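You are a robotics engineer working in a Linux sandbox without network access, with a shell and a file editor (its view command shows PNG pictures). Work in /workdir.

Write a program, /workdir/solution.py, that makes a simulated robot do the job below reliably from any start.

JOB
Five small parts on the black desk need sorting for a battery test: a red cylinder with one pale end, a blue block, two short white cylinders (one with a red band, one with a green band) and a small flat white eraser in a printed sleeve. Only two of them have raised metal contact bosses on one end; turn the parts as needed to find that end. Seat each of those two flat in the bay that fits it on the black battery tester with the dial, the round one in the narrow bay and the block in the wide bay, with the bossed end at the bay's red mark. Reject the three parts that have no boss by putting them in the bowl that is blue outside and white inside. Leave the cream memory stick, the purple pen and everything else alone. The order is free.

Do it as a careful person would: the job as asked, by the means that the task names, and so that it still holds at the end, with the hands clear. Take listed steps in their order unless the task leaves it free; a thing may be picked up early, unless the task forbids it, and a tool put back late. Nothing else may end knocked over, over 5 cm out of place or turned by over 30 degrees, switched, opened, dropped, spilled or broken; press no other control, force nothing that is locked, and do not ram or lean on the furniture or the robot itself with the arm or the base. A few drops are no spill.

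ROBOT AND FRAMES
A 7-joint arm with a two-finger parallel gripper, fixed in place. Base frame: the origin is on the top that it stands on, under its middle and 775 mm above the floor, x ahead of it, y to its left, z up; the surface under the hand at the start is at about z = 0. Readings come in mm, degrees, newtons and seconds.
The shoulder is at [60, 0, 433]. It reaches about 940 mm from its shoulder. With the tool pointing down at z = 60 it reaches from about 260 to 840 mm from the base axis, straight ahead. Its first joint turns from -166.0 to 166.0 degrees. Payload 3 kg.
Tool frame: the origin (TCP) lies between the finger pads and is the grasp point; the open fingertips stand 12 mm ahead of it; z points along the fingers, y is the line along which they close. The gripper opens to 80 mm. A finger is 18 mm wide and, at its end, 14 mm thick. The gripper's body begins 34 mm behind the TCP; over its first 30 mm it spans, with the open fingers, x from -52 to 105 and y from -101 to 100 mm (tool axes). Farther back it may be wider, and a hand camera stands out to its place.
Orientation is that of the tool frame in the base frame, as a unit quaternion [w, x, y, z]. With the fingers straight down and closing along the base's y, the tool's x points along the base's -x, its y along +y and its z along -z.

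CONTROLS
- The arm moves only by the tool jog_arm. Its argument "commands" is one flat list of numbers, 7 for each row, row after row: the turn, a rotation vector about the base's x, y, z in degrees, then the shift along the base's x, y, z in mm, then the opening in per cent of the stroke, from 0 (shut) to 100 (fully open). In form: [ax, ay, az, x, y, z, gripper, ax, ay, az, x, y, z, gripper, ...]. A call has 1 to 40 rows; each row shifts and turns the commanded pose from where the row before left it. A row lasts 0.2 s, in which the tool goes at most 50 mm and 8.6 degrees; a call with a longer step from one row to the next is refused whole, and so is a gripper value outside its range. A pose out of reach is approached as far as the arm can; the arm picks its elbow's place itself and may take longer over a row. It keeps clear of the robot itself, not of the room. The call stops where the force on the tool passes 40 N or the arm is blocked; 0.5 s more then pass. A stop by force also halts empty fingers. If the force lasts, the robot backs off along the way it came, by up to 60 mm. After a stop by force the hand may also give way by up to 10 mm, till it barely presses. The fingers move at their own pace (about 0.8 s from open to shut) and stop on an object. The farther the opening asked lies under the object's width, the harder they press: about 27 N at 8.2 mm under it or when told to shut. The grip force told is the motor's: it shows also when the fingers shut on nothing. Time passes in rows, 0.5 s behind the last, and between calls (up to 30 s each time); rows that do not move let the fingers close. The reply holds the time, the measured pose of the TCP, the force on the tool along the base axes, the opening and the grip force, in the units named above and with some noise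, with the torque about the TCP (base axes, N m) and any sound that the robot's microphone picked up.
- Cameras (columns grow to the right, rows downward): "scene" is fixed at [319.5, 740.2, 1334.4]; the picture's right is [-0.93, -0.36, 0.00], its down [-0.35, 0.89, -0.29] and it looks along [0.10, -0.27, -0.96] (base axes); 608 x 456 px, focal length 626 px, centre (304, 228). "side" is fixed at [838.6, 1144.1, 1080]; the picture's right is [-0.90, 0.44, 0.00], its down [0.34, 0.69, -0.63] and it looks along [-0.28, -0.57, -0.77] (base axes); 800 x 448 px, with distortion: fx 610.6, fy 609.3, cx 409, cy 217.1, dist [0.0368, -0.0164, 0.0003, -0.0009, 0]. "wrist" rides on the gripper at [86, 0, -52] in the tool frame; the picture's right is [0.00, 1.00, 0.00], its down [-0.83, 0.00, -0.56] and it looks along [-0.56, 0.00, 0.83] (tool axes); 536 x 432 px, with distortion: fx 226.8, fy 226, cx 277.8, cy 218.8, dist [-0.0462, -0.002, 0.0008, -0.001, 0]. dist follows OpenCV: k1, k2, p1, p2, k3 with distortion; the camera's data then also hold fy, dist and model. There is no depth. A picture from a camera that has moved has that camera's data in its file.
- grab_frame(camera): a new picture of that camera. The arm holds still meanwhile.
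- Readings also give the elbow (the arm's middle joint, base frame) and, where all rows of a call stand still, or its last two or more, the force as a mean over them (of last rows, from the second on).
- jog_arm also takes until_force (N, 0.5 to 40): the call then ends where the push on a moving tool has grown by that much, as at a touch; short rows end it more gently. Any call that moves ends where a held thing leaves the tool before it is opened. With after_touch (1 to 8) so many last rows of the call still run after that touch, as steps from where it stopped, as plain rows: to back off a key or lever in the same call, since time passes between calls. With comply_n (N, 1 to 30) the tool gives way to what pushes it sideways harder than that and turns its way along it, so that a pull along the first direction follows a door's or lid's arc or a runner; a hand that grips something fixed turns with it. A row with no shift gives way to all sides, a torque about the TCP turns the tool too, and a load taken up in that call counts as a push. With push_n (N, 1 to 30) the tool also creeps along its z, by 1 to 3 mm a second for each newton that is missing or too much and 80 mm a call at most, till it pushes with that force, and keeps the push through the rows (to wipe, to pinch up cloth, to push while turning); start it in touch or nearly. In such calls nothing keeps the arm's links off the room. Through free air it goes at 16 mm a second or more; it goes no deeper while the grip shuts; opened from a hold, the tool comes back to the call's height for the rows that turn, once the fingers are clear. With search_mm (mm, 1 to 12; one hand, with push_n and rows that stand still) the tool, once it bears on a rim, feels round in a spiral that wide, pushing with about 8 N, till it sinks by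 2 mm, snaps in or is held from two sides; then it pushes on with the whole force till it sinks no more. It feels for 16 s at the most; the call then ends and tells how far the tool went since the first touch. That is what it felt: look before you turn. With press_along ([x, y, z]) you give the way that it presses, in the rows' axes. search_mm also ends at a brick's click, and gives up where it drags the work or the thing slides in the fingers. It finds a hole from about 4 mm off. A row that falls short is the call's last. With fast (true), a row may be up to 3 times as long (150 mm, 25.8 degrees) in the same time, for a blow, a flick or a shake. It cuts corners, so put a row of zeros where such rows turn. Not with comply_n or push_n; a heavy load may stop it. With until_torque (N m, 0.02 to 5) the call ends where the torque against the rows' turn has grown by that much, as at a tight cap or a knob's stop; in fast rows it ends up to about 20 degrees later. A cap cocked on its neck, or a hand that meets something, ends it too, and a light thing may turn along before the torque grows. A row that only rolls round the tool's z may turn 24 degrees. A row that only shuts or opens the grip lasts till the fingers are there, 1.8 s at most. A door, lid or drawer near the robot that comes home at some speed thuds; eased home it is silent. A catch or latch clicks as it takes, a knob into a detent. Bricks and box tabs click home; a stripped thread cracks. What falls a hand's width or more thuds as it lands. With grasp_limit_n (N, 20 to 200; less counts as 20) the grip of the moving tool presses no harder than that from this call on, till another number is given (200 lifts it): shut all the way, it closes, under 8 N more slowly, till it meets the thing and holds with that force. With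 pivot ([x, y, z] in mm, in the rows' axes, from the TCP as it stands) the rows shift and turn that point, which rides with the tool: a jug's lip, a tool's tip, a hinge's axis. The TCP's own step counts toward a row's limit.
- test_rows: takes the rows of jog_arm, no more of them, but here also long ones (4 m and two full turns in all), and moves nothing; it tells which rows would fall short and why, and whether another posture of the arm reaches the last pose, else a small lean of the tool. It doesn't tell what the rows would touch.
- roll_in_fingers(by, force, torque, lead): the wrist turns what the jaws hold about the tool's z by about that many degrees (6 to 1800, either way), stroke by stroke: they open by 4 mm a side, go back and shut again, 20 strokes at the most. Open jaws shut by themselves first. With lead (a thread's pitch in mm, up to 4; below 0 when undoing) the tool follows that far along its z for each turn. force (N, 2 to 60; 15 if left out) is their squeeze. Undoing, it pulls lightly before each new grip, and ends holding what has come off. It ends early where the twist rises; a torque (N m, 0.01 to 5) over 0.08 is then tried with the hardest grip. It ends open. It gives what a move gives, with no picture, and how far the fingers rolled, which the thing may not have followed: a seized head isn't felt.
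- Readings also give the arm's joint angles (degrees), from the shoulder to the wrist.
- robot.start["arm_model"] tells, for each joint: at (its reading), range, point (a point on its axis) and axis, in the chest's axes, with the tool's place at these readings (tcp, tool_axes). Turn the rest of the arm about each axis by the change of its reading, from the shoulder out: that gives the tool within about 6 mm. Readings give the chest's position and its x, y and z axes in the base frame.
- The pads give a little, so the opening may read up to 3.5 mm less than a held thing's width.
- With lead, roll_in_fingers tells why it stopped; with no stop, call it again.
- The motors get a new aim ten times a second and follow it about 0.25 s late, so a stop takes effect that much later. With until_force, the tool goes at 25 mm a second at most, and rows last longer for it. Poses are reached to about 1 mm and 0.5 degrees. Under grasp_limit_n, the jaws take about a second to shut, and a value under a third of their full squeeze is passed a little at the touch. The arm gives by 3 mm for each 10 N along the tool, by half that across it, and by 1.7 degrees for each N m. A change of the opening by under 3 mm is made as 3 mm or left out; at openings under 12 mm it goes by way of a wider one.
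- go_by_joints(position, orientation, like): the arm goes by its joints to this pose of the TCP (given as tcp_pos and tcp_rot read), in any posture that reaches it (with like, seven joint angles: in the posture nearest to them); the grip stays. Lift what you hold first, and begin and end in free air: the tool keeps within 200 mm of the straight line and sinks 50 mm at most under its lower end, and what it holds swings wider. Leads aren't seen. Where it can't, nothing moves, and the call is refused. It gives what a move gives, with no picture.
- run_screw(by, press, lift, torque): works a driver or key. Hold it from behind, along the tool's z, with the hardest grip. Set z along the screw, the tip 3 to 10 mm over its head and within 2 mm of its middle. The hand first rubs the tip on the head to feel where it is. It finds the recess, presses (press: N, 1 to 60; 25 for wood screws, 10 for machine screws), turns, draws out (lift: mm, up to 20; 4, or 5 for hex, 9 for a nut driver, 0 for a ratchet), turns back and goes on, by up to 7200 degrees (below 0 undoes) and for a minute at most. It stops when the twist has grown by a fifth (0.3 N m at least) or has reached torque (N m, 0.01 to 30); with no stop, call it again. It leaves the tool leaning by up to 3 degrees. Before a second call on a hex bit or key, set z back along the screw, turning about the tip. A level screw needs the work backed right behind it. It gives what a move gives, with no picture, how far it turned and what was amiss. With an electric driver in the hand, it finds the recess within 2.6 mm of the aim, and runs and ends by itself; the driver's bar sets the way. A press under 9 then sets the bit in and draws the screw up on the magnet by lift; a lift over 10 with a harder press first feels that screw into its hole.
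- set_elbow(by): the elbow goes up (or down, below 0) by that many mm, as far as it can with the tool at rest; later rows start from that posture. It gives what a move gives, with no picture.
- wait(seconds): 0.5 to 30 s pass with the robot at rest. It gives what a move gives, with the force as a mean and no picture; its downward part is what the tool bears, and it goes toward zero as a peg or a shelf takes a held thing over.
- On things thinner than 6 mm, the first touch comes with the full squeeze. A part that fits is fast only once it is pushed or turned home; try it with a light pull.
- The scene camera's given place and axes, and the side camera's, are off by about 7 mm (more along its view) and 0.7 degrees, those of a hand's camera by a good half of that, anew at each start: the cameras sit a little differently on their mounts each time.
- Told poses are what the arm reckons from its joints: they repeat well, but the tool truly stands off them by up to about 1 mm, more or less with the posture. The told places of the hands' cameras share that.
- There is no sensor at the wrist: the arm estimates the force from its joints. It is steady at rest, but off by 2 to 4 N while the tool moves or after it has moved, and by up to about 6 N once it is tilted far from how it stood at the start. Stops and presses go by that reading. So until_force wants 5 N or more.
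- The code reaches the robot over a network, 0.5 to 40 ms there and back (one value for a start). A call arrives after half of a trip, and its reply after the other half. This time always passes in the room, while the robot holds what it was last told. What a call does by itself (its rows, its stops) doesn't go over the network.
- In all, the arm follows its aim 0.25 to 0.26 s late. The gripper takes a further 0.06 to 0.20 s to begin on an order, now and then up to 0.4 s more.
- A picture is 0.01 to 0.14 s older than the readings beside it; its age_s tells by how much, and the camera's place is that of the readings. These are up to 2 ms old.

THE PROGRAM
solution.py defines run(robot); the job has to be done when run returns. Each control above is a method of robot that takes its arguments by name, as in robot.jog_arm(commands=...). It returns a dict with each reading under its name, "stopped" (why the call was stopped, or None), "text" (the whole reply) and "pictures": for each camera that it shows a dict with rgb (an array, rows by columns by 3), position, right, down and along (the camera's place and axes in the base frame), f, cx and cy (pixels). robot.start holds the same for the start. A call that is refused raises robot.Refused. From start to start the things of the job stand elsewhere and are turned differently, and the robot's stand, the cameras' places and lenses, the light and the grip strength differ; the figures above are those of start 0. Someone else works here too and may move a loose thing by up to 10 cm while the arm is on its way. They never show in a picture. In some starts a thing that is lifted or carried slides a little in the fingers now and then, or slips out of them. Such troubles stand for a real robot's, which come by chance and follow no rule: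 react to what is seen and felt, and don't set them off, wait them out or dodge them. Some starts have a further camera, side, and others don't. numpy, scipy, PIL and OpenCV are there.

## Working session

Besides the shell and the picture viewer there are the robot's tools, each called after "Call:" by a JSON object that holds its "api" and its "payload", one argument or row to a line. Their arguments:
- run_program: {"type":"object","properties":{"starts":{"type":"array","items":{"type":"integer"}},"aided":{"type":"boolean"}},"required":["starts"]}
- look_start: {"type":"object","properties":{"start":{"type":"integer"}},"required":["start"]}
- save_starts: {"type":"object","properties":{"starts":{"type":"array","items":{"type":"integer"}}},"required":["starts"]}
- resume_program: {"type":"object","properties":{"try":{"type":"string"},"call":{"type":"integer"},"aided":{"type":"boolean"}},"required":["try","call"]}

Start 0 reads:
clock: 0.0
tcp_pos: [431.9, 356.1, 330.8]
tcp_rot: [0.0, 0.0, 1.0, 0.0]
wrist_force: [0.0, 0.0, 0.0]
wrist_torque: [0.0, 0.0, 0.0]
width: 80.0
grip_force: 0.0
joint angles: [43.2, 2.1, 0.5, 132.1, 0.0, 45.9, 43.7]
elbow: [128.0, 65.0, 746.0]
chest position: [0.2, 0.1, 432.8]
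chest axes: [[1.0, 0.0002, 0.0], [-0.0002, 1.0, 0.0], [0.0, 0.0, 1.0]]
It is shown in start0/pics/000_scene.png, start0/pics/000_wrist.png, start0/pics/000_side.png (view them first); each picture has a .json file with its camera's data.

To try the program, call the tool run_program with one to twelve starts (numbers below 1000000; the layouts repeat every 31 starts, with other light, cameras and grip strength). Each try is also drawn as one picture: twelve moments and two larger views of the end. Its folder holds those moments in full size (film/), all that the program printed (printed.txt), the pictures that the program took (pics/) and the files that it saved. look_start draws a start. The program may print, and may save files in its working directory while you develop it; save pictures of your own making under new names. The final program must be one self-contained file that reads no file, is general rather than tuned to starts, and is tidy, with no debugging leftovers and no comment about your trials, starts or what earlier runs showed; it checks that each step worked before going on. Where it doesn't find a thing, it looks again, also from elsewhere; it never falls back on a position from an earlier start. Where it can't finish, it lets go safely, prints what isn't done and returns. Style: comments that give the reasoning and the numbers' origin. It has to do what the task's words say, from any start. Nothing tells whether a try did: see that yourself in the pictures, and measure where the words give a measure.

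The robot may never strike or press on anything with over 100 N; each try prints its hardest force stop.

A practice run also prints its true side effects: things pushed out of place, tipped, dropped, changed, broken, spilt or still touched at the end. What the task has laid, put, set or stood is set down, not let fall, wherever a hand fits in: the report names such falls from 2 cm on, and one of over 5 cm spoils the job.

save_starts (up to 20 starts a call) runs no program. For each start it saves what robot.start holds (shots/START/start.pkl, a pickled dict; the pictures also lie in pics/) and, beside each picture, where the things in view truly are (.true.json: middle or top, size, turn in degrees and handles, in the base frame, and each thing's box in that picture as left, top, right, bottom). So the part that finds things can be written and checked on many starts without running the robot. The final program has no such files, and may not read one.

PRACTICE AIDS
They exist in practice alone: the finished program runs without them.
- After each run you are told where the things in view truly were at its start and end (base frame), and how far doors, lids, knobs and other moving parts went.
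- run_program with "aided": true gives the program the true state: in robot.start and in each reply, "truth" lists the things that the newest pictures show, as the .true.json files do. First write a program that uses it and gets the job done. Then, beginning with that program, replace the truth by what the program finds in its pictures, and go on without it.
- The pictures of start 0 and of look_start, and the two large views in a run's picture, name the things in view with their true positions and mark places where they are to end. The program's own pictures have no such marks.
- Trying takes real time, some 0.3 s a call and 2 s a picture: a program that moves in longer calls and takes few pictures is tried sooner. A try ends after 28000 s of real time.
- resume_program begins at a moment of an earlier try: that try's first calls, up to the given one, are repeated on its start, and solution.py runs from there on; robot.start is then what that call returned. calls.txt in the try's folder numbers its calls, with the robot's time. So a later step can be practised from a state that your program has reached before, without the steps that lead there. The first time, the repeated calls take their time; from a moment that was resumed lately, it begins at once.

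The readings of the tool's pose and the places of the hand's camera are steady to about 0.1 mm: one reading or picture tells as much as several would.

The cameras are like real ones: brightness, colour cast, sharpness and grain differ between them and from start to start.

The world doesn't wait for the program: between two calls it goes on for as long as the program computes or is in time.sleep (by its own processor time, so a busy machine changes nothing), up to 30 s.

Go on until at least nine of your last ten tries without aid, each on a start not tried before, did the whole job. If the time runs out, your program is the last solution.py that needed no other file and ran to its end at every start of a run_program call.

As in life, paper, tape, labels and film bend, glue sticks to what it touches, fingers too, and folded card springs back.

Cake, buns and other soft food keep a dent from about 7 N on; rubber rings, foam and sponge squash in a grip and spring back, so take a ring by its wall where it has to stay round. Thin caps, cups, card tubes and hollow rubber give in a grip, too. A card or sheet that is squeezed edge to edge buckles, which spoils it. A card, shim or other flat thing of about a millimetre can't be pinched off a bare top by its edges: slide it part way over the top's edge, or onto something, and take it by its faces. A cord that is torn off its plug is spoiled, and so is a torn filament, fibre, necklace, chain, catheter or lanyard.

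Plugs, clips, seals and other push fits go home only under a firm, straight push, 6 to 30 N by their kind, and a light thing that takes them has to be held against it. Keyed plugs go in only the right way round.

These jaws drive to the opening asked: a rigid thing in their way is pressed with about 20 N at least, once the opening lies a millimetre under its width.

```bash
cd /workdir; ls -laR . | head -50; cat start0/pics/*.json; nproc; free -g; python3 -c "import cv2, scipy, numpy, sys; print(cv2.__version__, scipy.__version__, numpy.__version__, sys.version)"; pip list 2>/dev/null
```

```text
.:
total 16
drwxr-xr-x  4 agent agent 4096 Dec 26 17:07 .
drwxr-xr-x 22 root  root  4096 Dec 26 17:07 ..
drwxr-xr-x  2 agent agent 4096 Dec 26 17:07 pics
drwxr-xr-x  3 agent agent 4096 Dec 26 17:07 start0

./pics:
total 8
drwxr-xr-x 2 agent agent 4096 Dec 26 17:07 .
drwxr-xr-x 4 agent agent 4096 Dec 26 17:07 ..

./start0:
total 12
drwxr-xr-x 3 agent agent 4096 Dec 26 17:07 .
drwxr-xr-x 4 agent agent 4096 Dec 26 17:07 ..
drwxr-xr-x 2 agent agent 4096 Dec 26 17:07 pics

./start0/pics:
total 1272
drwxr-xr-x 2 agent agent   4096 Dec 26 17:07 .
drwxr-xr-x 3 agent agent   4096 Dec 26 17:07 ..
-rw-r--r-- 1 agent agent    197 Jan  1  1970 000_scene.json
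-rw-r--r-- 1 agent agent 420019 Jan  1  1970 000_scene.png
-rw-r--r-- 1 agent agent    276 Jan  1  1970 000_side.json
-rw-r--r-- 1 agent agent 524380 Jan  1  1970 000_side.png
-rw-r--r-- 1 agent agent    268 Jan  1  1970 000_wrist.json
-rw-r--r-- 1 agent agent 330220 Jan  1  1970 000_wrist.png
{"position": [319.5, 740.2, 1334.4], "right": [-0.9324, -0.3615, 0.0], "down": [-0.3464, 0.8937, -0.2852], "along": [0.1031, -0.2659, -0.9585], "f": 626.4, "cx": 304.0, "cy": 228.0, "age_s": 0.071}{"position": [838.6, 1144.1, 1080.0], "right": [-0.8978, 0.4404, 0.0], "down": [0.3406, 0.6942, -0.6342], "along": [-0.2793, -0.5693, -0.7732], "f": 610.6, "cx": 409.0, "cy": 217.1, "fy": 609.3, "dist": [0.0368, -0.0164, 0.0003, -0.0009, 0], "model": "radial", "age_s": 0.064}{"position": [345.3, 356.5, 382.7], "right": [0.0014, 1.0, 0.0011], "down": [0.8272, -0.0018, 0.562], "along": [0.562, 0.0001, -0.8272], "f": 226.8, "cx": 277.8, "cy": 218.8, "fy": 226.0, "dist": [-0.0462, -0.002, 0.0008, -0.001, 0], "model": "radial", "age_s": 0.023}2
               total        used        free      shared  buff/cache   available
Mem:               3           0           3           0           0           3
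Swap:              0           0           0
4.12.0 1.16.1 2.3.5 3.13.15 (main, Aug  5 2026, 12:25:43) [GCC 15.3.0]
```

View /workdir/start0/pics/000_scene.png

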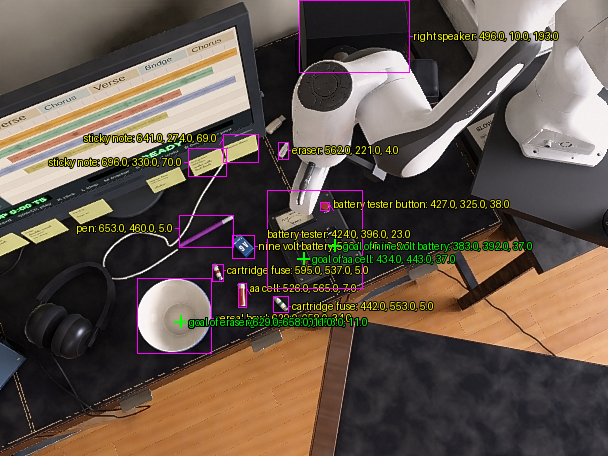

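View /workdir/start0/pics/000_wrist.png

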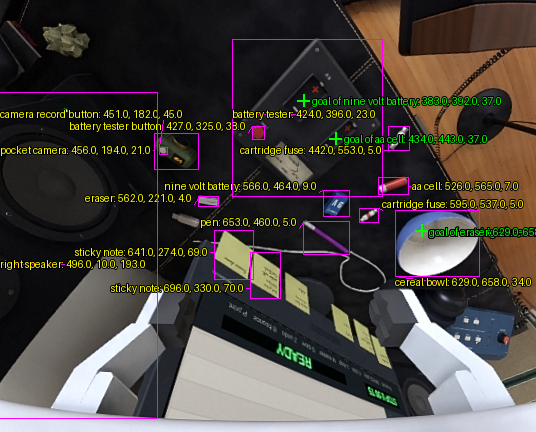

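View /workdir/start0/pics/000_side.png

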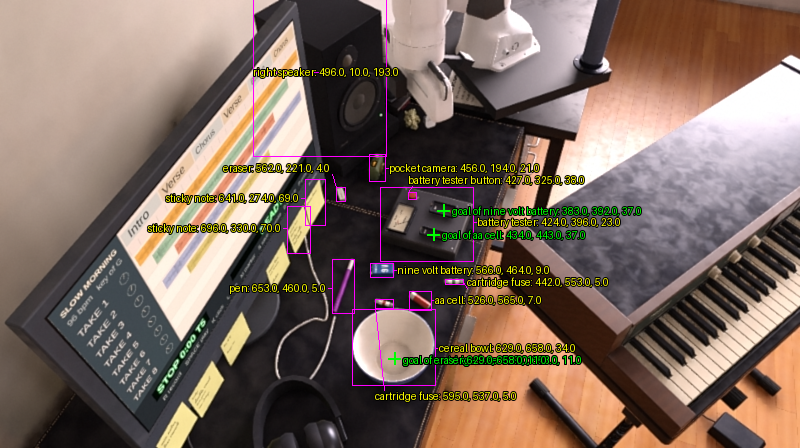

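Call:
{"api": "save_starts", "payload": {
  "starts": [0,1,2,3,4,5,6,7,8,9,10,11,12,13,14,15,16,17,18,19]
}}

```text
shots/0: start.pkl, pics/000_scene.true.json, pics/000_wrist.true.json, pics/000_side.true.json
shots/1: start.pkl, pics/000_scene.true.json, pics/000_wrist.true.json, pics/000_side.true.json
shots/2: start.pkl, pics/000_scene.true.json, pics/000_wrist.true.json, pics/000_side.true.json
shots/3: start.pkl, pics/000_scene.true.json, pics/000_wrist.true.json, pics/000_side.true.json
shots/4: start.pkl, pics/000_scene.true.json, pics/000_wrist.true.json, pics/000_side.true.json
shots/5: start.pkl, pics/000_scene.true.json, pics/000_wrist.true.json, pics/000_side.true.json
shots/6: start.pkl, pics/000_scene.true.json, pics/000_wrist.true.json, pics/000_side.true.json
shots/7: start.pkl, pics/000_scene.true.json, pics/000_wrist.true.json, pics/000_side.true.json
shots/8: start.pkl, pics/000_scene.true.json, pics/000_wrist.true.json, pics/000_side.true.json
shots/9: start.pkl, pics/000_scene.true.json, pics/000_wrist.true.json, pics/000_side.true.json
shots/10: start.pkl, pics/000_scene.true.json, pics/000_wrist.true.json, pics/000_side.true.json
shots/11: start.pkl, pics/000_scene.true.json, pics/000_wrist.true.json, pics/000_side.true.json
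shots/12: start.pkl, pics/000_scene.true.json, pics/000_wrist.true.json, pics/000_side.true.json
shots/13: start.pkl, pics/000_scene.true.json, pics/000_wrist.true.json, pics/000_side.true.json
shots/14: start.pkl, pics/000_scene.true.json, pics/000_wrist.true.json, pics/000_side.true.json
shots/15: start.pkl, pics/000_scene.true.json, pics/000_wrist.true.json, pics/000_side.true.json
shots/16: start.pkl, pics/000_scene.true.json, pics/000_wrist.true.json, pics/000_side.true.json
shots/17: start.pkl, pics/000_scene.true.json, pics/000_wrist.true.json, pics/000_side.true.json
shots/18: start.pkl, pics/000_scene.true.json, pics/000_wrist.true.json, pics/000_side.true.json
shots/19: start.pkl, pics/000_scene.true.json, pics/000_wrist.true.json, pics/000_side.true.json
```

```bash
cd /workdir; ls -R shots/0 shots/1; cat shots/0/pics/000_wrist.true.json; echo; python3 -c "
import pickle
d=pickle.load(open('shots/0/start.pkl','rb'))
for k,v in d.items():
    if k=='pictures':
        for c,p in v.items(): print(c,{a:(b if a!='rgb' else (b.shape,b.dtype)) for a,b in p.items()})
    else: print(k,repr(v))
"
```

```text
shots/0:
pics
start.pkl

shots/0/pics:
000_scene.json
000_scene.png
000_scene.true.json
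000_side.json
000_side.png
000_side.true.json
000_wrist.json
000_wrist.png
000_wrist.true.json

shots/1:
pics
start.pkl

shots/1/pics:
000_scene.json
000_scene.png
000_scene.true.json
000_side.json
000_side.png
000_side.true.json
000_wrist.json
000_wrist.png
000_wrist.true.json
{"time_s": 0.0, "things": [{"name": "aa cell", "centre": [526.0, 565.0, 7.0], "size": [14.0, 14.0, 49.0], "yaw": 25.0, "tilt": 90, "foot_top_z": [0.0, 14.0], "box": [378, 177, 408, 194]}, {"name": "tester cell bay", "top": [434.0, 443.0, 37.0], "size": [16.0, 54.0], "yaw": -135.0}, {"name": "nine volt battery", "centre": [566.0, 464.0, 9.0], "size": [26.0, 17.0, 48.0], "yaw": 65.0, "tilt": 90, "foot_top_z": [0.0, 17.0], "box": [323, 190, 349, 216]}, {"name": "tester nine volt bay", "top": [383.0, 392.0, 37.0], "size": [29.0, 52.0], "yaw": -135.0}, {"name": "cartridge fuse", "centre": [595.0, 537.0, 5.0], "size": [10.0, 10.0, 38.0], "yaw": -135.0, "tilt": 90, "foot_top_z": [-2.0, 11.0], "box": [359, 208, 378, 222]}, {"name": "cereal bowl", "centre": [629.0, 658.0, 34.0], "size": [150.0, 148.0, 68.0], "yaw": -135.0, "tilt": 0, "foot_top_z": [0.0, 68.0], "box": [395, 210, 479, 276]}, {"name": "cartridge fuse", "centre": [442.0, 553.0, 5.0], "size": [10.0, 10.0, 38.0], "yaw": -115.0, "tilt": 90, "foot_top_z": [-2.0, 11.0], "box": [388, 126, 409, 150]}, {"name": "eraser", "centre": [562.0, 221.0, 4.0], "size": [37.0, 13.0, 7.0], "yaw": -99.0, "tilt": 0, "foot_top_z": [0.0, 7.0], "box": [198, 196, 218, 206]}, {"name": "battery tester button", "centre": [427.0, 325.0, 38.0], "handles": [[427.0, 325.0, 41.0]], "moves": "slides", "axis": [0.0, 0.0, -1.0], "now": -0.0, "shut_open": [0.0, 3.0], "box": [252, 126, 264, 139]}, {"name": "battery tester", "centre": [424.0, 396.0, 23.0], "size": [150.0, 170.0, 46.0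], "yaw": -135.0, "tilt": 0, "foot_top_z": [0.0, 46.0], "box": [232, 39, 382, 196]}, {"name": "camera record button", "centre": [451.0, 182.0, 45.0], "handles": [[451.0, 182.0, 47.0]], "moves": "slides", "axis": [0.0, 0.0, -1.0], "now": -0.0, "shut_open": [0.0, 3.0], "box": [159, 147, 167, 154]}, {"name": "sticky note", "centre": [641.0, 274.0, 69.0], "size": [74.0, 74.0, 0.0], "yaw": -135.0, "tilt": 90, "foot_top_z": [31.0, 107.0], "box": [214, 230, 253, 279]}, {"name": "pocket camera", "centre": [456.0, 194.0, 21.0], "size": [60.0, 31.0, 42.0], "yaw": -129.0, "tilt": 0, "foot_top_z": [0.0, 42.0], "box": [154, 133, 198, 169]}, {"name": "sticky note", "centre": [696.0, 330.0, 70.0], "size": [74.0, 74.0, 0.0], "yaw": -135.0, "tilt": 90, "foot_top_z": [32.0, 108.0], "box": [250, 252, 280, 298]}, {"name": "right speaker", "centre": [496.0, 10.0, 193.0], "size": [186.0, 210.0, 298.0], "yaw": -155.0, "tilt": 0, "foot_top_z": [44.0, 342.0], "box": [-29, 92, 157, 418]}, {"name": "pen", "centre": [653.0, 460.0, 5.0], "size": [130.0, 9.0, 11.0], "yaw": -129.0, "tilt": 0, "foot_top_z": [0.0, 11.0], "box": [303, 221, 349, 254]}]}
stopped None
text 'clock: 0.0\ntcp_pos: [431.9, 356.1, 330.8]\ntcp_rot: [0.0, 0.0, 1.0, 0.0]\nwrist_force: [0.0, 0.0, 0.0]\nwrist_torque: [0.0, 0.0, 0.0]\nwidth: 80.0\ngrip_force: 0.0\njoint angles: [43.2, 2.1, 0.5, 132.1, 0.0, 45.9, 43.7]\nelbow: [128.0, 65.0, 746.0]\nchest position: [0.2, 0.1, 432.8]\nchest axes: [[1.0, 0.0002, 0.0], [-0.0002, 1.0, 0.0], [0.0, 0.0, 1.0]]'
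clock 0.0
tcp_pos [431.9, 356.1, 330.8]
tcp_rot [0.0, 0.0, 1.0, 0.0]
wrist_force [0.0, 0.0, 0.0]
wrist_torque [0.0, 0.0, 0.0]
width 80.0
grip_force 0.0
joint angles [43.2, 2.1, 0.5, 132.1, 0.0, 45.9, 43.7]
elbow [128.0, 65.0, 746.0]
chest position [0.2, 0.1, 432.8]
chest axes [[1.0, 0.0002, 0.0], [-0.0002, 1.0, 0.0], [0.0, 0.0, 1.0]]
scene {'position': array([ 319.5,  740.2, 1334.4]), 'right': array([-0.9324, -0.3615,  0.    ]), 'down': array([-0.3464,  0.8937, -0.2852]), 'along': array([ 0.1031, -0.2659, -0.9585]), 'f': 626.4, 'cx': 304.0, 'cy': 228.0, 'age_s': 0.071, 'rgb': ((456, 608, 3), dtype('uint8'))}
wrist {'position': array([345.3, 356.5, 382.7]), 'right': array([0.0014, 1.    , 0.0011]), 'down': array([ 0.8272, -0.0018,  0.562 ]), 'along': array([ 5.620e-01,  1.000e-04, -8.272e-01]), 'f': 226.8, 'cx': 277.8, 'cy': 218.8, 'fy': 226.0, 'dist': array([-0.0462, -0.002 ,  0.0008, -0.001 ,  0.    ]), 'model': 'radial', 'age_s': 0.023, 'rgb': ((432, 536, 3), dtype('uint8'))}
side {'position': array([ 838.6, 1144.1, 1080. ]), 'right': array([-0.8978,  0.4404,  0.    ]), 'down': array([ 0.3406,  0.6942, -0.6342]), 'along': array([-0.2793, -0.5693, -0.7732]), 'f': 610.6, 'cx': 409.0, 'cy': 217.1, 'fy': 609.3, 'dist': array([ 0.0368, -0.0164,  0.0003, -0.0009,  0.    ]), 'model': 'radial', 'age_s': 0.064, 'rgb': ((448, 800, 3), dtype('uint8'))}
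arm_model {'at': [43.24, 2.06, 0.49, 132.06, -0.02, 45.89, 43.74], 'range': [[-164.0, 164.0], [-99.0, 99.0], [-164.0, 164.0], [6.0, 174.0], [-164.0, 164.0], [-33.0, 179.0], [-209.0, 119.0]], 'point': [[60.0, 0.0, 0.0], [60.0, 0.0, 0.0], [68.3, 7.8, 315.8], [127.9, 64.8, 312.9], [368.5, 295.1, 104.8], [368.5, 295.1, 104.8], [432.1, 355.9, -2.2]], 'axis': [[0.0, 0.0, 1.0], [-0.6851, 0.7285, 0.0], [0.0262, 0.0246, 0.9994], [-0.6912, 0.7226, 0.0003], [0.5187, 0.4964, -0.6961], [-0.6914, 0.7225, 0.0], [-0.0001, 0.0, -1.0]], 'slides': [False, False, False, False, False, False, False], 'tcp': [432.1, 355.9, -102.2], 'tool_axes': [[-1.0, 0.0001, 0.0001], [0.0001, 1.0, 0.0], [-0.0001, 0.0, -1.0]]}
```

Call:
{"api": "save_starts", "payload": {
  "starts": [20,21,22,23,24,25,26,27,28,29,30,31,32,33,34,35,36,37,38,39]
}}

```text
shots/20: start.pkl, pics/000_scene.true.json, pics/000_wrist.true.json, pics/000_side.true.json
shots/21: start.pkl, pics/000_scene.true.json, pics/000_wrist.true.json, pics/000_side.true.json
shots/22: start.pkl, pics/000_scene.true.json, pics/000_wrist.true.json, pics/000_side.true.json
shots/23: start.pkl, pics/000_scene.true.json, pics/000_wrist.true.json, pics/000_side.true.json
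shots/24: start.pkl, pics/000_scene.true.json, pics/000_wrist.true.json, pics/000_side.true.json
shots/25: start.pkl, pics/000_scene.true.json, pics/000_wrist.true.json, pics/000_side.true.json
shots/26: start.pkl, pics/000_scene.true.json, pics/000_wrist.true.json, pics/000_side.true.json
shots/27: start.pkl, pics/000_scene.true.json, pics/000_wrist.true.json, pics/000_side.true.json
shots/28: start.pkl, pics/000_scene.true.json, pics/000_wrist.true.json, pics/000_side.true.json
shots/29: start.pkl, pics/000_scene.true.json, pics/000_wrist.true.json, pics/000_side.true.json
shots/30: start.pkl, pics/000_scene.true.json, pics/000_wrist.true.json, pics/000_side.true.json
shots/31: start.pkl, pics/000_scene.true.json, pics/000_wrist.true.json, pics/000_side.true.json
shots/32: start.pkl, pics/000_scene.true.json, pics/000_wrist.true.json, pics/000_side.true.json
shots/33: start.pkl, pics/000_scene.true.json, pics/000_wrist.true.json, pics/000_side.true.json
shots/34: start.pkl, pics/000_scene.true.json, pics/000_wrist.true.json, pics/000_side.true.json
shots/35: start.pkl, pics/000_scene.true.json, pics/000_wrist.true.json, pics/000_side.true.json
shots/36: start.pkl, pics/000_scene.true.json, pics/000_wrist.true.json, pics/000_side.true.json
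shots/37: start.pkl, pics/000_scene.true.json, pics/000_wrist.true.json, pics/000_side.true.json
shots/38: start.pkl, pics/000_scene.true.json, pics/000_wrist.true.json, pics/000_side.true.json
shots/39: start.pkl, pics/000_scene.true.json, pics/000_wrist.true.json, pics/000_side.true.json
```

```bash
cd /workdir; mkdir -p dev; cat > dev/tab.py <<'E'
import pickle,json,glob,os
for s in range(40):
    if not os.path.exists(f'shots/{s}'): continue
    d=pickle.load(open(f'shots/{s}/start.pkl','rb'))
    T={}
    for f in glob.glob(f'shots/{s}/pics/*.true.json'):
        for t in json.load(open(f))['things']:
            k=(t['name'],tuple(t.get('centre',t.get('top'))))
            T[k]=t
    print('---',s,d['tcp_pos'],d['tcp_rot'],list(d['pictures']), d['chest position'],d['pictures']['scene']['position'])
    print('   ',' | '.join(f"{k[0]} {[int(x) for x in k[1]]} y{t.get('yaw')} t{t.get('tilt')}" for k,t in sorted(T.items()) if 'button' not in k[0] and 'sticky' not in k[0]))
E
python3 dev/tab.py
```

```text
--- 0 [431.9, 356.1, 330.8] [0.0, 0.0, 1.0, 0.0] ['scene', 'wrist', 'side'] [0.2, 0.1, 432.8] [ 319.5  740.2 1334.4]
    aa cell [526, 565, 7] y25.0 t90 | battery tester [424, 396, 23] y-135.0 t0 | cartridge fuse [442, 553, 5] y-115.0 t90 | cartridge fuse [595, 537, 5] y-135.0 t90 | cereal bowl [629, 658, 34] y-135.0 t0 | eraser [562, 221, 4] y-99.0 t0 | nine volt battery [566, 464, 9] y65.0 t90 | pen [653, 460, 5] y-129.0 t0 | pocket camera [456, 194, 21] y-129.0 t0 | right speaker [496, 10, 193] y-155.0 t0 | tester cell bay [434, 443, 37] y-135.0 tNone | tester nine volt bay [383, 392, 37] y-135.0 tNone
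--- 1 [151.3, 2.6, 497.5] [-0.336, 0.01, 0.942, 0.001] ['scene', 'wrist', 'side'] [-0.0, 0.2, 433.0] [ 239.3  -73.4 1081.1]
    aa cell [353, -314, 7] y-65.0 t90 | cartridge fuse [325, -383, 5] y135.0 t90 | cartridge fuse [340, -230, 5] y155.0 t90 | cereal bowl [445, -417, 34] y135.0 t0 | eraser [86, -347, 4] y173.0 t0 | nine volt battery [251, -354, 9] y-25.0 t90 | tester cell bay [231, -222, 37] y135.0 tNone | tester nine volt bay [180, -171, 37] y135.0 tNone
--- 2 [151.2, 2.3, 497.4] [-0.337, 0.009, 0.941, 0.0] ['scene', 'wrist', 'side'] [-0.0, 0.1, 433.0] [ -59.6 -358.4 1078.9]
    aa cell [353, -314, 7] y-65.0 t90 | cartridge fuse [325, -383, 5] y135.0 t90 | cartridge fuse [340, -230, 5] y155.0 t90 | cereal bowl [445, -417, 34] y135.0 t0 | eraser [21, -367, 4] y-174.0 t0 | nine volt battery [251, -354, 9] y-25.0 t90 | tester cell bay [231, -222, 37] y135.0 tNone | tester nine volt bay [180, -171, 37] y135.0 tNone
--- 3 [380.3, 326.4, 324.0] [0.0, 0.0, 1.0, 0.0] ['scene', 'wrist', 'side'] [0.1, -0.2, 433.1] [ 429.3   27.9 1061.9]
    aa cell [314, 353, 7] y25.0 t90 | battery tester [212, 184, 23] y-135.0 t0 | cartridge fuse [230, 340, 5] y-115.0 t90 | cartridge fuse [382, 325, 5] y-135.0 t90 | cereal bowl [417, 446, 34] y-135.0 t0 | eraser [511, 14, 4] y-117.0 t0 | nine volt battery [354, 252, 9] y65.0 t90 | pen [441, 248, 5] y-129.0 t0 | tester cell bay [222, 231, 37] y-135.0 tNone | tester nine volt bay [171, 180, 37] y-135.0 tNone | white charging cord [521, 247, 2] yNone tNone
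--- 4 [324.0, 325.7, 382.1] [0.0, 0.0, 1.0, 0.0] ['scene', 'wrist', 'side'] [-0.1, 0.1, 432.8] [ 599.9  108.3 1037.4]
    aa cell [314, 353, 7] y25.0 t90 | battery tester [212, 184, 23] y-135.0 t0 | cartridge fuse [230, 340, 5] y-115.0 t90 | cartridge fuse [382, 325, 5] y-135.0 t90 | cereal bowl [417, 446, 34] y-135.0 t0 | eraser [583, 72, 4] y28.0 t0 | nine volt battery [354, 252, 9] y65.0 t90 | pen [441, 248, 5] y-129.0 t0 | tester cell bay [222, 231, 37] y-135.0 tNone | tester nine volt bay [171, 180, 37] y-135.0 tNone | white charging cord [521, 247, 2] yNone tNone
--- 5 [82.4, 432.2, 364.3] [0.002, -0.001, 1.0, -0.002] ['scene', 'wrist', 'side'] [0.1, -0.0, 433.1] [ 392.1   68.1 1024.3]
    aa cell [314, 353, 7] y25.0 t90 | battery tester [212, 184, 23] y-135.0 t0 | cartridge fuse [230, 340, 5] y-115.0 t90 | cartridge fuse [382, 325, 5] y-135.0 t90 | cereal bowl [417, 446, 34] y-135.0 t0 | eraser [508, 18, 4] y-66.0 t0 | nine volt battery [354, 252, 9] y65.0 t90 | piano a sharp one key [-16, 658, 18] yNone tNone | piano c sharp two key [-57, 651, 18] yNone tNone | piano d sharp two key [-84, 646, 18] yNone tNone | tester cell bay [222, 231, 37] y-135.0 tNone | tester nine volt bay [171, 180, 37] y-135.0 tNone
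--- 6 [115.7, 486.9, 378.0] [0.0, 0.0, 1.0, 0.0] ['scene', 'wrist', 'side'] [0.1, 0.1, 432.9] [ 364.4   10.8 1015.4]
    aa cell [314, 353, 7] y25.0 t90 | cartridge fuse [230, 340, 5] y-115.0 t90 | cartridge fuse [382, 325, 5] y-135.0 t90 | cereal bowl [417, 446, 34] y-135.0 t0 | eraser [581, 74, 4] y-30.0 t0 | nine volt battery [354, 252, 9] y65.0 t90 | piano a one key [-6, 690, 6] yNone tNone | piano a sharp one key [-16, 658, 18] yNone tNone | piano c sharp two key [-57, 651, 18] yNone tNone | piano d sharp two key [-84, 646, 18] yNone tNone | tester cell bay [222, 231, 37] y-135.0 tNone | tester nine volt bay [171, 180, 37] y-135.0 tNone
--- 7 [237.2, 423.9, 326.9] [0.0, 0.0, 1.0, 0.0] ['scene', 'wrist', 'side'] [-0.0, -0.0, 433.2] [ 593.8  181.3 1029.1]
    aa cell [314, 353, 7] y25.0 t90 | battery tester [212, 184, 23] y-135.0 t0 | cartridge fuse [230, 340, 5] y-115.0 t90 | cartridge fuse [383, 325, 5] y-135.0 t90 | cereal bowl [417, 445, 34] y-135.0 t0 | eraser [460, -54, 4] y-171.0 t0 | nine volt battery [354, 251, 9] y65.0 t90 | pen [441, 248, 5] y-129.0 t0 | tester cell bay [222, 231, 37] y-135.0 tNone | tester nine volt bay [171, 180, 37] y-135.0 tNone
--- 8 [559.0, 28.2, 387.0] [0.0, 0.0, 1.0, 0.0] ['scene', 'wrist', 'side'] [0.1, 0.0, 432.8] [ 653.4  207.9 1038.1]
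    aa cell [314, 353, 7] y25.0 t90 | cartridge fuse [230, 340, 5] y-115.0 t90 | cartridge fuse [382, 325, 5] y-135.0 t90 | cereal bowl [417, 446, 34] y-135.0 t0 | eraser [589, 12, 4] y1.0 t0 | memory stick [392, -42, 7] y-115.0 t0 | nine volt battery [354, 252, 9] y65.0 t90 | right speaker [284, -202, 193] y-155.0 t0 | sketch [574, -203, 773] y-135.0 t90 | tester cell bay [222, 231, 37] y-135.0 tNone | tester nine volt bay [171, 180, 37] y-135.0 tNone | white charging cord [521, 247, 2] yNone tNone
--- 9 [195.3, 354.3, 350.3] [0.0, 0.0, 1.0, 0.0] ['scene', 'wrist', 'side'] [0.0, 0.3, 433.0] [524.7 301.5 998.5]
    aa cell [314, 353, 7] y25.0 t90 | battery tester [212, 184, 23] y-135.0 t0 | cartridge fuse [230, 340, 5] y-115.0 t90 | cartridge fuse [382, 325, 5] y-135.0 t90 | cereal bowl [417, 446, 34] y-135.0 t0 | eraser [434, 144, 4] y-75.0 t0 | nine volt battery [354, 252, 9] y65.0 t90 | pen [441, 248, 5] y-129.0 t0 | tester cell bay [222, 231, 37] y-135.0 tNone | tester nine volt bay [171, 180, 37] y-135.0 tNone
--- 10 [151.3, 2.5, 497.6] [-0.337, 0.009, 0.941, 0.0] ['scene', 'wrist', 'side'] [0.1, -0.1, 433.1] [ 298.6 -334.6 1093. ]
    aa cell [353, -314, 7] y-65.0 t90 | cartridge fuse [325, -383, 5] y135.0 t90 | cartridge fuse [340, -230, 5] y155.0 t90 | cereal bowl [445, -417, 34] y135.0 t0 | eraser [129, -334, 4] y-118.0 t0 | nine volt battery [251, -354, 9] y-25.0 t90 | tester cell bay [231, -222, 37] y135.0 tNone | tester nine volt bay [180, -171, 37] y135.0 tNone
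--- 11 [328.3, 69.3, 379.4] [0.0, 0.0, 1.0, -0.001] ['scene', 'wrist', 'side'] [-0.1, -0.2, 432.9] [ 165.2  440.6 1002. ]
    aa cell [314, 353, 7] y25.0 t90 | cartridge fuse [230, 340, 5] y-115.0 t90 | cartridge fuse [382, 325, 5] y-135.0 t90 | cereal bowl [417, 446, 34] y-135.0 t0 | eraser [278, 55, 4] y-30.0 t0 | memory stick [392, -42, 7] y-115.0 t0 | nine volt battery [354, 252, 9] y65.0 t90 | pocket camera [244, -18, 21] y-129.0 t0 | right speaker [284, -202, 193] y-155.0 t0 | tester cell bay [222, 231, 37] y-135.0 tNone | tester nine volt bay [171, 180, 37] y-135.0 tNone
--- 12 [424.7, 234.7, 383.7] [0.001, -0.002, 1.0, -0.001] ['scene', 'wrist', 'side'] [0.1, -0.0, 432.8] [   2.7  173.  1004.3]
    aa cell [314, 353, 7] y25.0 t90 | cartridge fuse [230, 340, 5] y-115.0 t90 | cartridge fuse [382, 325, 5] y-135.0 t90 | cereal bowl [417, 446, 34] y-135.0 t0 | eraser [426, -6, 4] y4.0 t0 | nine volt battery [354, 252, 9] y65.0 t90 | pen [441, 248, 5] y-129.0 t0 | tester cell bay [222, 231, 37] y-135.0 tNone | tester nine volt bay [171, 180, 37] y-135.0 tNone | white charging cord [521, 247, 2] yNone tNone
--- 13 [314.6, 369.2, 306.6] [0.0, 0.0, 1.0, 0.0] ['scene', 'wrist', 'side'] [-0.1, 0.1, 432.8] [ 461.3   81.8 1090.3]
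    aa cell [314, 353, 7] y25.0 t90 | battery tester [212, 184, 23] y-135.0 t0 | cartridge fuse [230, 340, 5] y-115.0 t90 | cartridge fuse [383, 325, 5] y-135.0 t90 | cereal bowl [417, 445, 34] y-135.0 t0 | eraser [609, 15, 4] y-21.0 t0 | middle desk drawer [463, 408, -89] yNone tNone | nine volt battery [354, 251, 9] y65.0 t90 | pen [441, 248, 5] y-129.0 t0 | tester cell bay [222, 231, 37] y-135.0 tNone | tester nine volt bay [171, 180, 37] y-135.0 tNone | white charging cord [521, 246, 2] yNone tNone
--- 14 [539.2, 89.1, 287.6] [-0.001, 0.001, 1.0, 0.0] ['scene', 'wrist', 'side'] [0.1, 0.2, 433.1] [ 534.3 -202.1  994.8]
    aa cell [472, 27, 7] y-20.0 t90 | battery tester [280, -20, 23] y180.0 t0 | cartridge fuse [404, 78, 5] y-160.0 t90 | cartridge fuse [500, -41, 5] y180.0 t90 | cereal bowl [610, 20, 34] y180.0 t0 | eraser [250, -160, 4] y-157.0 t0 | headphones [793, -91, 44] y132.0 t2 | middle desk drawer [616, -39, -89] yNone tNone | nine volt battery [428, -73, 9] y20.0 t90 | pen [487, -137, 5] y-174.0 t0 | tester cell bay [320, 6, 37] y180.0 tNone | tester nine volt bay [248, 6, 37] y180.0 tNone | white charging cord [543, -194, 2] yNone tNone
--- 15 [151.5, 2.6, 497.3] [-0.337, 0.009, 0.941, 0.0] ['scene', 'wrist', 'side'] [-0.1, 0.0, 432.9] [ 171.2 -362.4 1078.8]
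    aa cell [353, -314, 7] y-65.0 t90 | cartridge fuse [325, -383, 5] y135.0 t90 | cartridge fuse [340, -230, 5] y155.0 t90 | cereal bowl [445, -417, 34] y135.0 t0 | eraser [303, -255, 4] y-30.0 t0 | nine volt battery [251, -354, 9] y-25.0 t90 | tester cell bay [231, -222, 37] y135.0 tNone | tester nine volt bay [180, -171, 37] y135.0 tNone
--- 16 [151.3, 2.7, 497.5] [-0.337, 0.009, 0.941, 0.0] ['scene', 'wrist', 'side'] [-0.2, -0.0, 432.9] [  84.8 -243.8 1111.2]
    aa cell [353, -314, 7] y-65.0 t90 | cartridge fuse [325, -383, 5] y135.0 t90 | cartridge fuse [340, -230, 5] y155.0 t90 | cereal bowl [445, -417, 34] y135.0 t0 | eraser [10, -318, 4] y-173.0 t0 | nine volt battery [251, -354, 9] y-25.0 t90 | tester cell bay [231, -222, 37] y135.0 tNone | tester nine volt bay [180, -171, 37] y135.0 tNone
--- 17 [150.6, 3.2, 497.4] [-0.337, 0.008, 0.941, 0.002] ['scene', 'wrist', 'side'] [0.1, -0.1, 433.1] [ 246.9 -383.7 1105.2]
    aa cell [353, -314, 7] y-65.0 t90 | cartridge fuse [325, -383, 5] y135.0 t90 | cartridge fuse [340, -230, 5] y155.0 t90 | cereal bowl [445, -417, 34] y135.0 t0 | eraser [202, -511, 4] y-96.0 t0 | nine volt battery [251, -354, 9] y-25.0 t90 | tester cell bay [231, -222, 37] y135.0 tNone | tester nine volt bay [180, -171, 37] y135.0 tNone
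--- 18 [423.6, 343.2, 300.0] [0.0, -0.001, 1.0, 0.0] ['scene', 'wrist', 'side'] [0.1, 0.0, 433.1] [ 255.7 -163.4 1006. ]
    aa cell [314, 353, 7] y25.0 t90 | battery tester needle [266, 174, 37] yNone tNone | cartridge fuse [230, 340, 5] y-115.0 t90 | cartridge fuse [383, 325, 5] y-135.0 t90 | cereal bowl [417, 445, 34] y-135.0 t0 | eraser [544, 81, 4] y68.0 t0 | nine volt battery [354, 251, 9] y65.0 t90 | pen [441, 248, 5] y-129.0 t0 | tester cell bay [222, 231, 37] y-135.0 tNone | tester nine volt bay [171, 180, 37] y-135.0 tNone | white charging cord [521, 246, 2] yNone tNone
--- 19 [365.0, 319.3, 322.4] [0.0, -0.001, 1.0, 0.0] ['scene', 'wrist', 'side'] [0.1, 0.2, 432.9] [ 467.4  -43.9 1042. ]
    aa cell [314, 353, 7] y25.0 t90 | battery tester [212, 184, 23] y-135.0 t0 | cartridge fuse [230, 340, 5] y-115.0 t90 | cartridge fuse [382, 325, 5] y-135.0 t90 | cereal bowl [417, 446, 34] y-135.0 t0 | eraser [487, 8, 4] y-63.0 t0 | nine volt battery [354, 252, 9] y65.0 t90 | pen [441, 248, 5] y-129.0 t0 | tester cell bay [222, 231, 37] y-135.0 tNone | tester nine volt bay [171, 180, 37] y-135.0 tNone | white charging cord [521, 247, 2] yNone tNone
--- 20 [669.3, 60.6, 388.9] [0.0, 0.0, 1.0, 0.0] ['scene', 'wrist', 'side'] [0.1, 0.0, 433.1] [ 509.2  124.5 1081.2]
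    aa cell [314, 353, 7] y25.0 t90 | cartridge fuse [230, 340, 5] y-115.0 t90 | cartridge fuse [382, 325, 5] y-135.0 t90 | cereal bowl [417, 446, 34] y-135.0 t0 | eraser [520, 45, 4] y-99.0 t0 | nine volt battery [354, 252, 9] y65.0 t90 | tester cell bay [222, 231, 37] y-135.0 tNone | tester nine volt bay [171, 180, 37] y-135.0 tNone
--- 21 [151.8, 2.3, 497.6] [-0.336, 0.008, 0.942, 0.0] ['scene', 'wrist', 'side'] [-0.1, 0.0, 433.0] [ 130.4 -151.  1080.8]
    aa cell [353, -314, 7] y-65.0 t90 | cartridge fuse [325, -383, 5] y135.0 t90 | cartridge fuse [340, -230, 5] y155.0 t90 | cereal bowl [445, -417, 34] y135.0 t0 | eraser [361, -496, 4] y-165.0 t0 | nine volt battery [251, -354, 9] y-25.0 t90 | tester cell bay [231, -222, 37] y135.0 tNone | tester nine volt bay [180, -171, 37] y135.0 tNone
--- 22 [150.9, 2.7, 497.4] [-0.338, 0.009, 0.941, 0.0] ['scene', 'wrist', 'side'] [-0.1, 0.1, 432.9] [ 176.5 -363.  1083.8]
    aa cell [353, -314, 7] y-65.0 t90 | cartridge fuse [325, -383, 5] y135.0 t90 | cartridge fuse [340, -230, 5] y155.0 t90 | cereal bowl [445, -417, 34] y135.0 t0 | eraser [334, -479, 4] y25.0 t0 | nine volt battery [251, -354, 9] y-25.0 t90 | tester cell bay [231, -222, 37] y135.0 tNone | tester nine volt bay [180, -171, 37] y135.0 tNone
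--- 23 [151.2, 2.6, 497.3] [-0.337, 0.009, 0.941, 0.0] ['scene', 'wrist', 'side'] [0.1, 0.1, 432.8] [ 300.2 -287.5 1106.4]
    aa cell [353, -314, 7] y-65.0 t90 | cartridge fuse [325, -383, 5] y135.0 t90 | cartridge fuse [340, -230, 5] y155.0 t90 | cereal bowl [445, -417, 34] y135.0 t0 | eraser [72, -386, 4] y25.0 t0 | nine volt battery [251, -354, 9] y-25.0 t90 | tester cell bay [231, -222, 37] y135.0 tNone | tester nine volt bay [180, -171, 37] y135.0 tNone
--- 24 [28.9, 374.4, 289.8] [0.0, 0.0, 1.0, 0.0] ['scene', 'wrist', 'side'] [0.1, 0.1, 433.2] [502.6 354.  947.3]
    aa cell [314, 353, 7] y25.0 t90 | battery tester [212, 184, 23] y-135.0 t0 | cartridge fuse [230, 340, 5] y-115.0 t90 | cartridge fuse [382, 325, 5] y-135.0 t90 | cereal bowl [417, 446, 34] y-135.0 t0 | eraser [262, 272, 4] y145.0 t0 | nine volt battery [354, 252, 9] y65.0 t90 | piano a sharp one key [-16, 658, 18] yNone tNone | piano c sharp two key [-57, 651, 18] yNone tNone | piano d sharp two key [-84, 646, 18] yNone tNone | piano f sharp two key [-126, 639, 18] yNone tNone | piano g sharp two key [-152, 634, 18] yNone tNone | piano tone knob [-224, 581, 65] yNone tNone | tester cell bay [222, 231, 37] y-135.0 tNone | tester nine volt bay [171, 180, 37] y-135.0 tNone
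--- 25 [151.0, 2.5, 497.7] [-0.337, 0.007, 0.941, 0.0] ['scene', 'wrist', 'side'] [-0.1, 0.1, 433.1] [  -7.7 -380.1 1073.7]
    aa cell [353, -314, 7] y-65.0 t90 | cartridge fuse [325, -383, 5] y135.0 t90 | cartridge fuse [340, -230, 5] y155.0 t90 | cereal bowl [445, -417, 34] y135.0 t0 | eraser [93, -368, 4] y-10.0 t0 | nine volt battery [251, -354, 9] y-25.0 t90 | tester cell bay [231, -222, 37] y135.0 tNone | tester nine volt bay [180, -171, 37] y135.0 tNone
--- 26 [392.0, 286.7, 365.8] [0.001, 0.0, 1.0, 0.001] ['scene', 'wrist', 'side'] [0.1, 0.1, 432.9] [ 411.2  -42.9 1069.9]
    aa cell [314, 353, 7] y25.0 t90 | battery tester [212, 184, 23] y-135.0 t0 | cartridge fuse [230, 340, 5] y-115.0 t90 | cartridge fuse [382, 325, 5] y-135.0 t90 | cereal bowl [417, 446, 34] y-135.0 t0 | eraser [597, 40, 4] y99.0 t0 | nine volt battery [354, 252, 9] y65.0 t90 | pen [441, 248, 5] y-129.0 t0 | tester cell bay [222, 231, 37] y-135.0 tNone | tester nine volt bay [171, 180, 37] y-135.0 tNone | white charging cord [521, 247, 2] yNone tNone
--- 27 [151.4, 2.5, 497.1] [-0.337, 0.009, 0.941, 0.0] ['scene', 'wrist', 'side'] [0.0, 0.2, 433.1] [  94.5  -64.1 1068.4]
    aa cell [353, -314, 7] y-65.0 t90 | cartridge fuse [325, -383, 5] y135.0 t90 | cartridge fuse [340, -230, 5] y155.0 t90 | cereal bowl [445, -417, 34] y135.0 t0 | eraser [146, -371, 4] y59.0 t0 | nine volt battery [251, -354, 9] y-25.0 t90 | tester cell bay [231, -222, 37] y135.0 tNone | tester nine volt bay [180, -171, 37] y135.0 tNone
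--- 28 [178.3, 387.3, 334.0] [0.0, 0.0, 1.0, 0.0] ['scene', 'wrist', 'side'] [0.1, -0.1, 433.0] [514.  -49.7 992.3]
    aa cell [314, 353, 7] y25.0 t90 | battery tester [212, 184, 23] y-135.0 t0 | cartridge fuse [230, 340, 5] y-115.0 t90 | cartridge fuse [382, 325, 5] y-135.0 t90 | cereal bowl [417, 446, 34] y-135.0 t0 | eraser [425, -2, 4] y-104.0 t0 | nine volt battery [354, 252, 9] y65.0 t90 | pen [441, 248, 5] y-129.0 t0 | tester cell bay [222, 231, 37] y-135.0 tNone | tester nine volt bay [171, 180, 37] y-135.0 tNone
--- 29 [693.7, -36.3, 340.3] [0.001, 0.0, 1.0, 0.0] ['scene', 'wrist', 'side'] [0.1, -0.1, 432.9] [459.4 215.3 984.5]
    aa cell [472, 27, 7] y-20.0 t90 | cartridge fuse [404, 78, 5] y-160.0 t90 | cartridge fuse [500, -41, 5] y180.0 t90 | cereal bowl [610, 20, 34] y180.0 t0 | eraser [336, -217, 4] y-65.0 t0 | headphones [793, -90, 44] y132.0 t2 | nine volt battery [428, -73, 9] y20.0 t90 | pen [487, -137, 5] y-174.0 t0 | tester cell bay [320, 6, 37] y180.0 tNone | tester nine volt bay [248, 6, 37] y180.0 tNone | white charging cord [543, -194, 2] yNone tNone
--- 30 [277.5, 401.5, 374.5] [0.0, 0.0, 1.0, 0.0] ['scene', 'wrist', 'side'] [0.1, -0.0, 432.9] [ 516.2  -66.9 1040.6]
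    aa cell [314, 353, 7] y25.0 t90 | battery tester [212, 184, 23] y-135.0 t0 | cartridge fuse [230, 340, 5] y-115.0 t90 | cartridge fuse [382, 325, 5] y-135.0 t90 | cereal bowl [417, 446, 34] y-135.0 t0 | eraser [590, 67, 4] y102.0 t0 | nine volt battery [354, 252, 9] y65.0 t90 | pen [441, 248, 5] y-129.0 t0 | tester cell bay [222, 231, 37] y-135.0 tNone | tester nine volt bay [171, 180, 37] y-135.0 tNone
--- 31 [466.5, 132.8, 366.5] [0.001, 0.002, 1.0, 0.001] ['scene', 'wrist', 'side'] [-0.0, 0.0, 432.8] [ 270.5  440.5 1014.7]
    aa cell [526, 565, 7] y25.0 t90 | cartridge fuse [442, 553, 5] y-115.0 t90 | cartridge fuse [595, 537, 5] y-135.0 t90 | cereal bowl [629, 658, 34] y-135.0 t0 | eraser [562, 221, 4] y-99.0 t0 | memory stick [604, 170, 7] y-115.0 t0 | nine volt battery [566, 464, 9] y65.0 t90 | pocket camera [456, 194, 21] y-129.0 t0 | right speaker [496, 10, 193] y-155.0 t0 | speaker pad [489, 25, 22] y-155.0 t0 | tester cell bay [434, 443, 37] y-135.0 tNone | tester nine volt bay [383, 392, 37] y-135.0 tNone
--- 32 [151.4, 2.4, 497.2] [-0.337, 0.008, 0.941, -0.001] ['scene', 'wrist', 'side'] [0.0, -0.1, 433.0] [ 139.6 -437.5 1087. ]
    aa cell [353, -314, 7] y-65.0 t90 | cartridge fuse [325, -383, 5] y135.0 t90 | cartridge fuse [340, -230, 5] y155.0 t90 | cereal bowl [445, -417, 34] y135.0 t0 | eraser [86, -347, 4] y173.0 t0 | nine volt battery [251, -354, 9] y-25.0 t90 | tester cell bay [231, -222, 37] y135.0 tNone | tester nine volt bay [180, -171, 37] y135.0 tNone
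--- 33 [151.2, 2.7, 497.3] [-0.337, 0.009, 0.941, 0.001] ['scene', 'wrist', 'side'] [-0.1, 0.0, 433.1] [ 327.8 -550.1 1067. ]
    aa cell [353, -314, 7] y-65.0 t90 | cartridge fuse [325, -383, 5] y135.0 t90 | cartridge fuse [340, -230, 5] y155.0 t90 | cereal bowl [445, -417, 34] y135.0 t0 | eraser [21, -367, 4] y-174.0 t0 | nine volt battery [251, -354, 9] y-25.0 t90 | tester cell bay [231, -222, 37] y135.0 tNone | tester nine volt bay [180, -171, 37] y135.0 tNone
--- 34 [411.2, 252.7, 362.4] [0.0, 0.001, 1.0, 0.0] ['scene', 'wrist', 'side'] [0.0, -0.1, 433.0] [ 352.5 -164.7 1017.3]
    aa cell [314, 353, 7] y25.0 t90 | battery tester [212, 184, 23] y-135.0 t0 | cartridge fuse [230, 340, 5] y-115.0 t90 | cartridge fuse [382, 325, 5] y-135.0 t90 | cereal bowl [417, 446, 34] y-135.0 t0 | eraser [511, 14, 4] y-117.0 t0 | nine volt battery [354, 252, 9] y65.0 t90 | pen [441, 248, 5] y-129.0 t0 | tester cell bay [222, 231, 37] y-135.0 tNone | tester nine volt bay [171, 180, 37] y-135.0 tNone | white charging cord [521, 247, 2] yNone tNone
--- 35 [497.2, 257.8, 301.8] [0.001, 0.0, 1.0, 0.0] ['scene', 'wrist', 'side'] [-0.1, 0.0, 432.9] [ 439.1 -133.1 1026.7]
    aa cell [314, 353, 7] y25.0 t90 | cartridge fuse [230, 340, 5] y-115.0 t90 | cartridge fuse [382, 325, 5] y-135.0 t90 | cereal bowl [417, 446, 34] y-135.0 t0 | eraser [583, 72, 4] y28.0 t0 | nine volt battery [354, 252, 9] y65.0 t90 | pen [441, 248, 5] y-129.0 t0 | tester cell bay [222, 231, 37] y-135.0 tNone | tester nine volt bay [171, 180, 37] y-135.0 tNone | white charging cord [521, 247, 2] yNone tNone
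--- 36 [374.3, 383.2, 279.9] [0.0, 0.001, 1.0, 0.0] ['scene', 'wrist', 'side'] [-0.0, 0.1, 432.9] [ 419.   121.2 1071.8]
    aa cell [314, 353, 7] y25.0 t90 | battery tester [212, 184, 23] y-135.0 t0 | battery tester needle [266, 174, 37] yNone tNone | cartridge fuse [230, 340, 5] y-115.0 t90 | cartridge fuse [383, 325, 5] y-135.0 t90 | cereal bowl [417, 445, 34] y-135.0 t0 | eraser [508, 18, 4] y-66.0 t0 | headphones [624, 497, 44] y177.0 t2 | nine volt battery [354, 251, 9] y65.0 t90 | pen [441, 248, 5] y-129.0 t0 | tester cell bay [222, 231, 37] y-135.0 tNone | tester nine volt bay [171, 180, 37] y-135.0 tNone | white charging cord [521, 246, 2] yNone tNone
--- 37 [317.9, 107.1, 352.7] [0.001, -0.002, 1.0, -0.003] ['scene', 'wrist', 'side'] [-0.0, 0.1, 432.9] [ 683.7  257.2 1374.8]
    aa cell [314, 353, 7] y25.0 t90 | battery tester [212, 184, 23] y-135.0 t0 | cartridge fuse [230, 340, 5] y-115.0 t90 | cartridge fuse [382, 325, 5] y-135.0 t90 | cereal bowl [417, 446, 34] y-135.0 t0 | eraser [581, 74, 4] y-30.0 t0 | nine volt battery [354, 252, 9] y65.0 t90 | pocket camera [244, -18, 21] y-129.0 t0 | right speaker [284, -202, 193] y-155.0 t0 | tester cell bay [222, 231, 37] y-135.0 tNone | tester nine volt bay [171, 180, 37] y-135.0 tNone
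--- 38 [170.1, 463.8, 313.5] [0.0, 0.0, 1.0, 0.0] ['scene', 'wrist', 'side'] [0.2, -0.0, 433.1] [ 288.8   50.4 1042.8]
    aa cell [314, 353, 7] y25.0 t90 | battery tester [212, 184, 23] y-135.0 t0 | cartridge fuse [230, 340, 5] y-115.0 t90 | cartridge fuse [383, 325, 5] y-135.0 t90 | cereal bowl [417, 445, 34] y-135.0 t0 | eraser [460, -54, 4] y-171.0 t0 | nine volt battery [354, 251, 9] y65.0 t90 | piano a one key [-6, 690, 6] yNone tNone | piano a sharp one key [-16, 658, 18] yNone tNone | piano b one key [-33, 692, 6] yNone tNone | piano c sharp two key [-57, 651, 18] yNone tNone | piano c two key [-52, 687, 6] yNone tNone | piano d sharp two key [-84, 646, 18] yNone tNone | tester cell bay [222, 231, 37] y-135.0 tNone | tester nine volt bay [171, 180, 37] y-135.0 tNone
--- 39 [335.0, 337.3, 321.4] [0.0, 0.0, 1.0, 0.0] ['scene', 'wrist', 'side'] [0.0, 0.0, 433.0] [ 430.3  -98.4 1060.7]
    aa cell [314, 353, 7] y25.0 t90 | battery tester [212, 184, 23] y-135.0 t0 | cartridge fuse [230, 340, 5] y-115.0 t90 | cartridge fuse [382, 325, 5] y-135.0 t90 | cereal bowl [417, 446, 34] y-135.0 t0 | eraser [589, 12, 4] y1.0 t0 | nine volt battery [354, 252, 9] y65.0 t90 | pen [441, 248, 5] y-129.0 t0 | tester cell bay [222, 231, 37] y-135.0 tNone | tester nine volt bay [171, 180, 37] y-135.0 tNone | white charging cord [521, 247, 2] yNone tNone
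```

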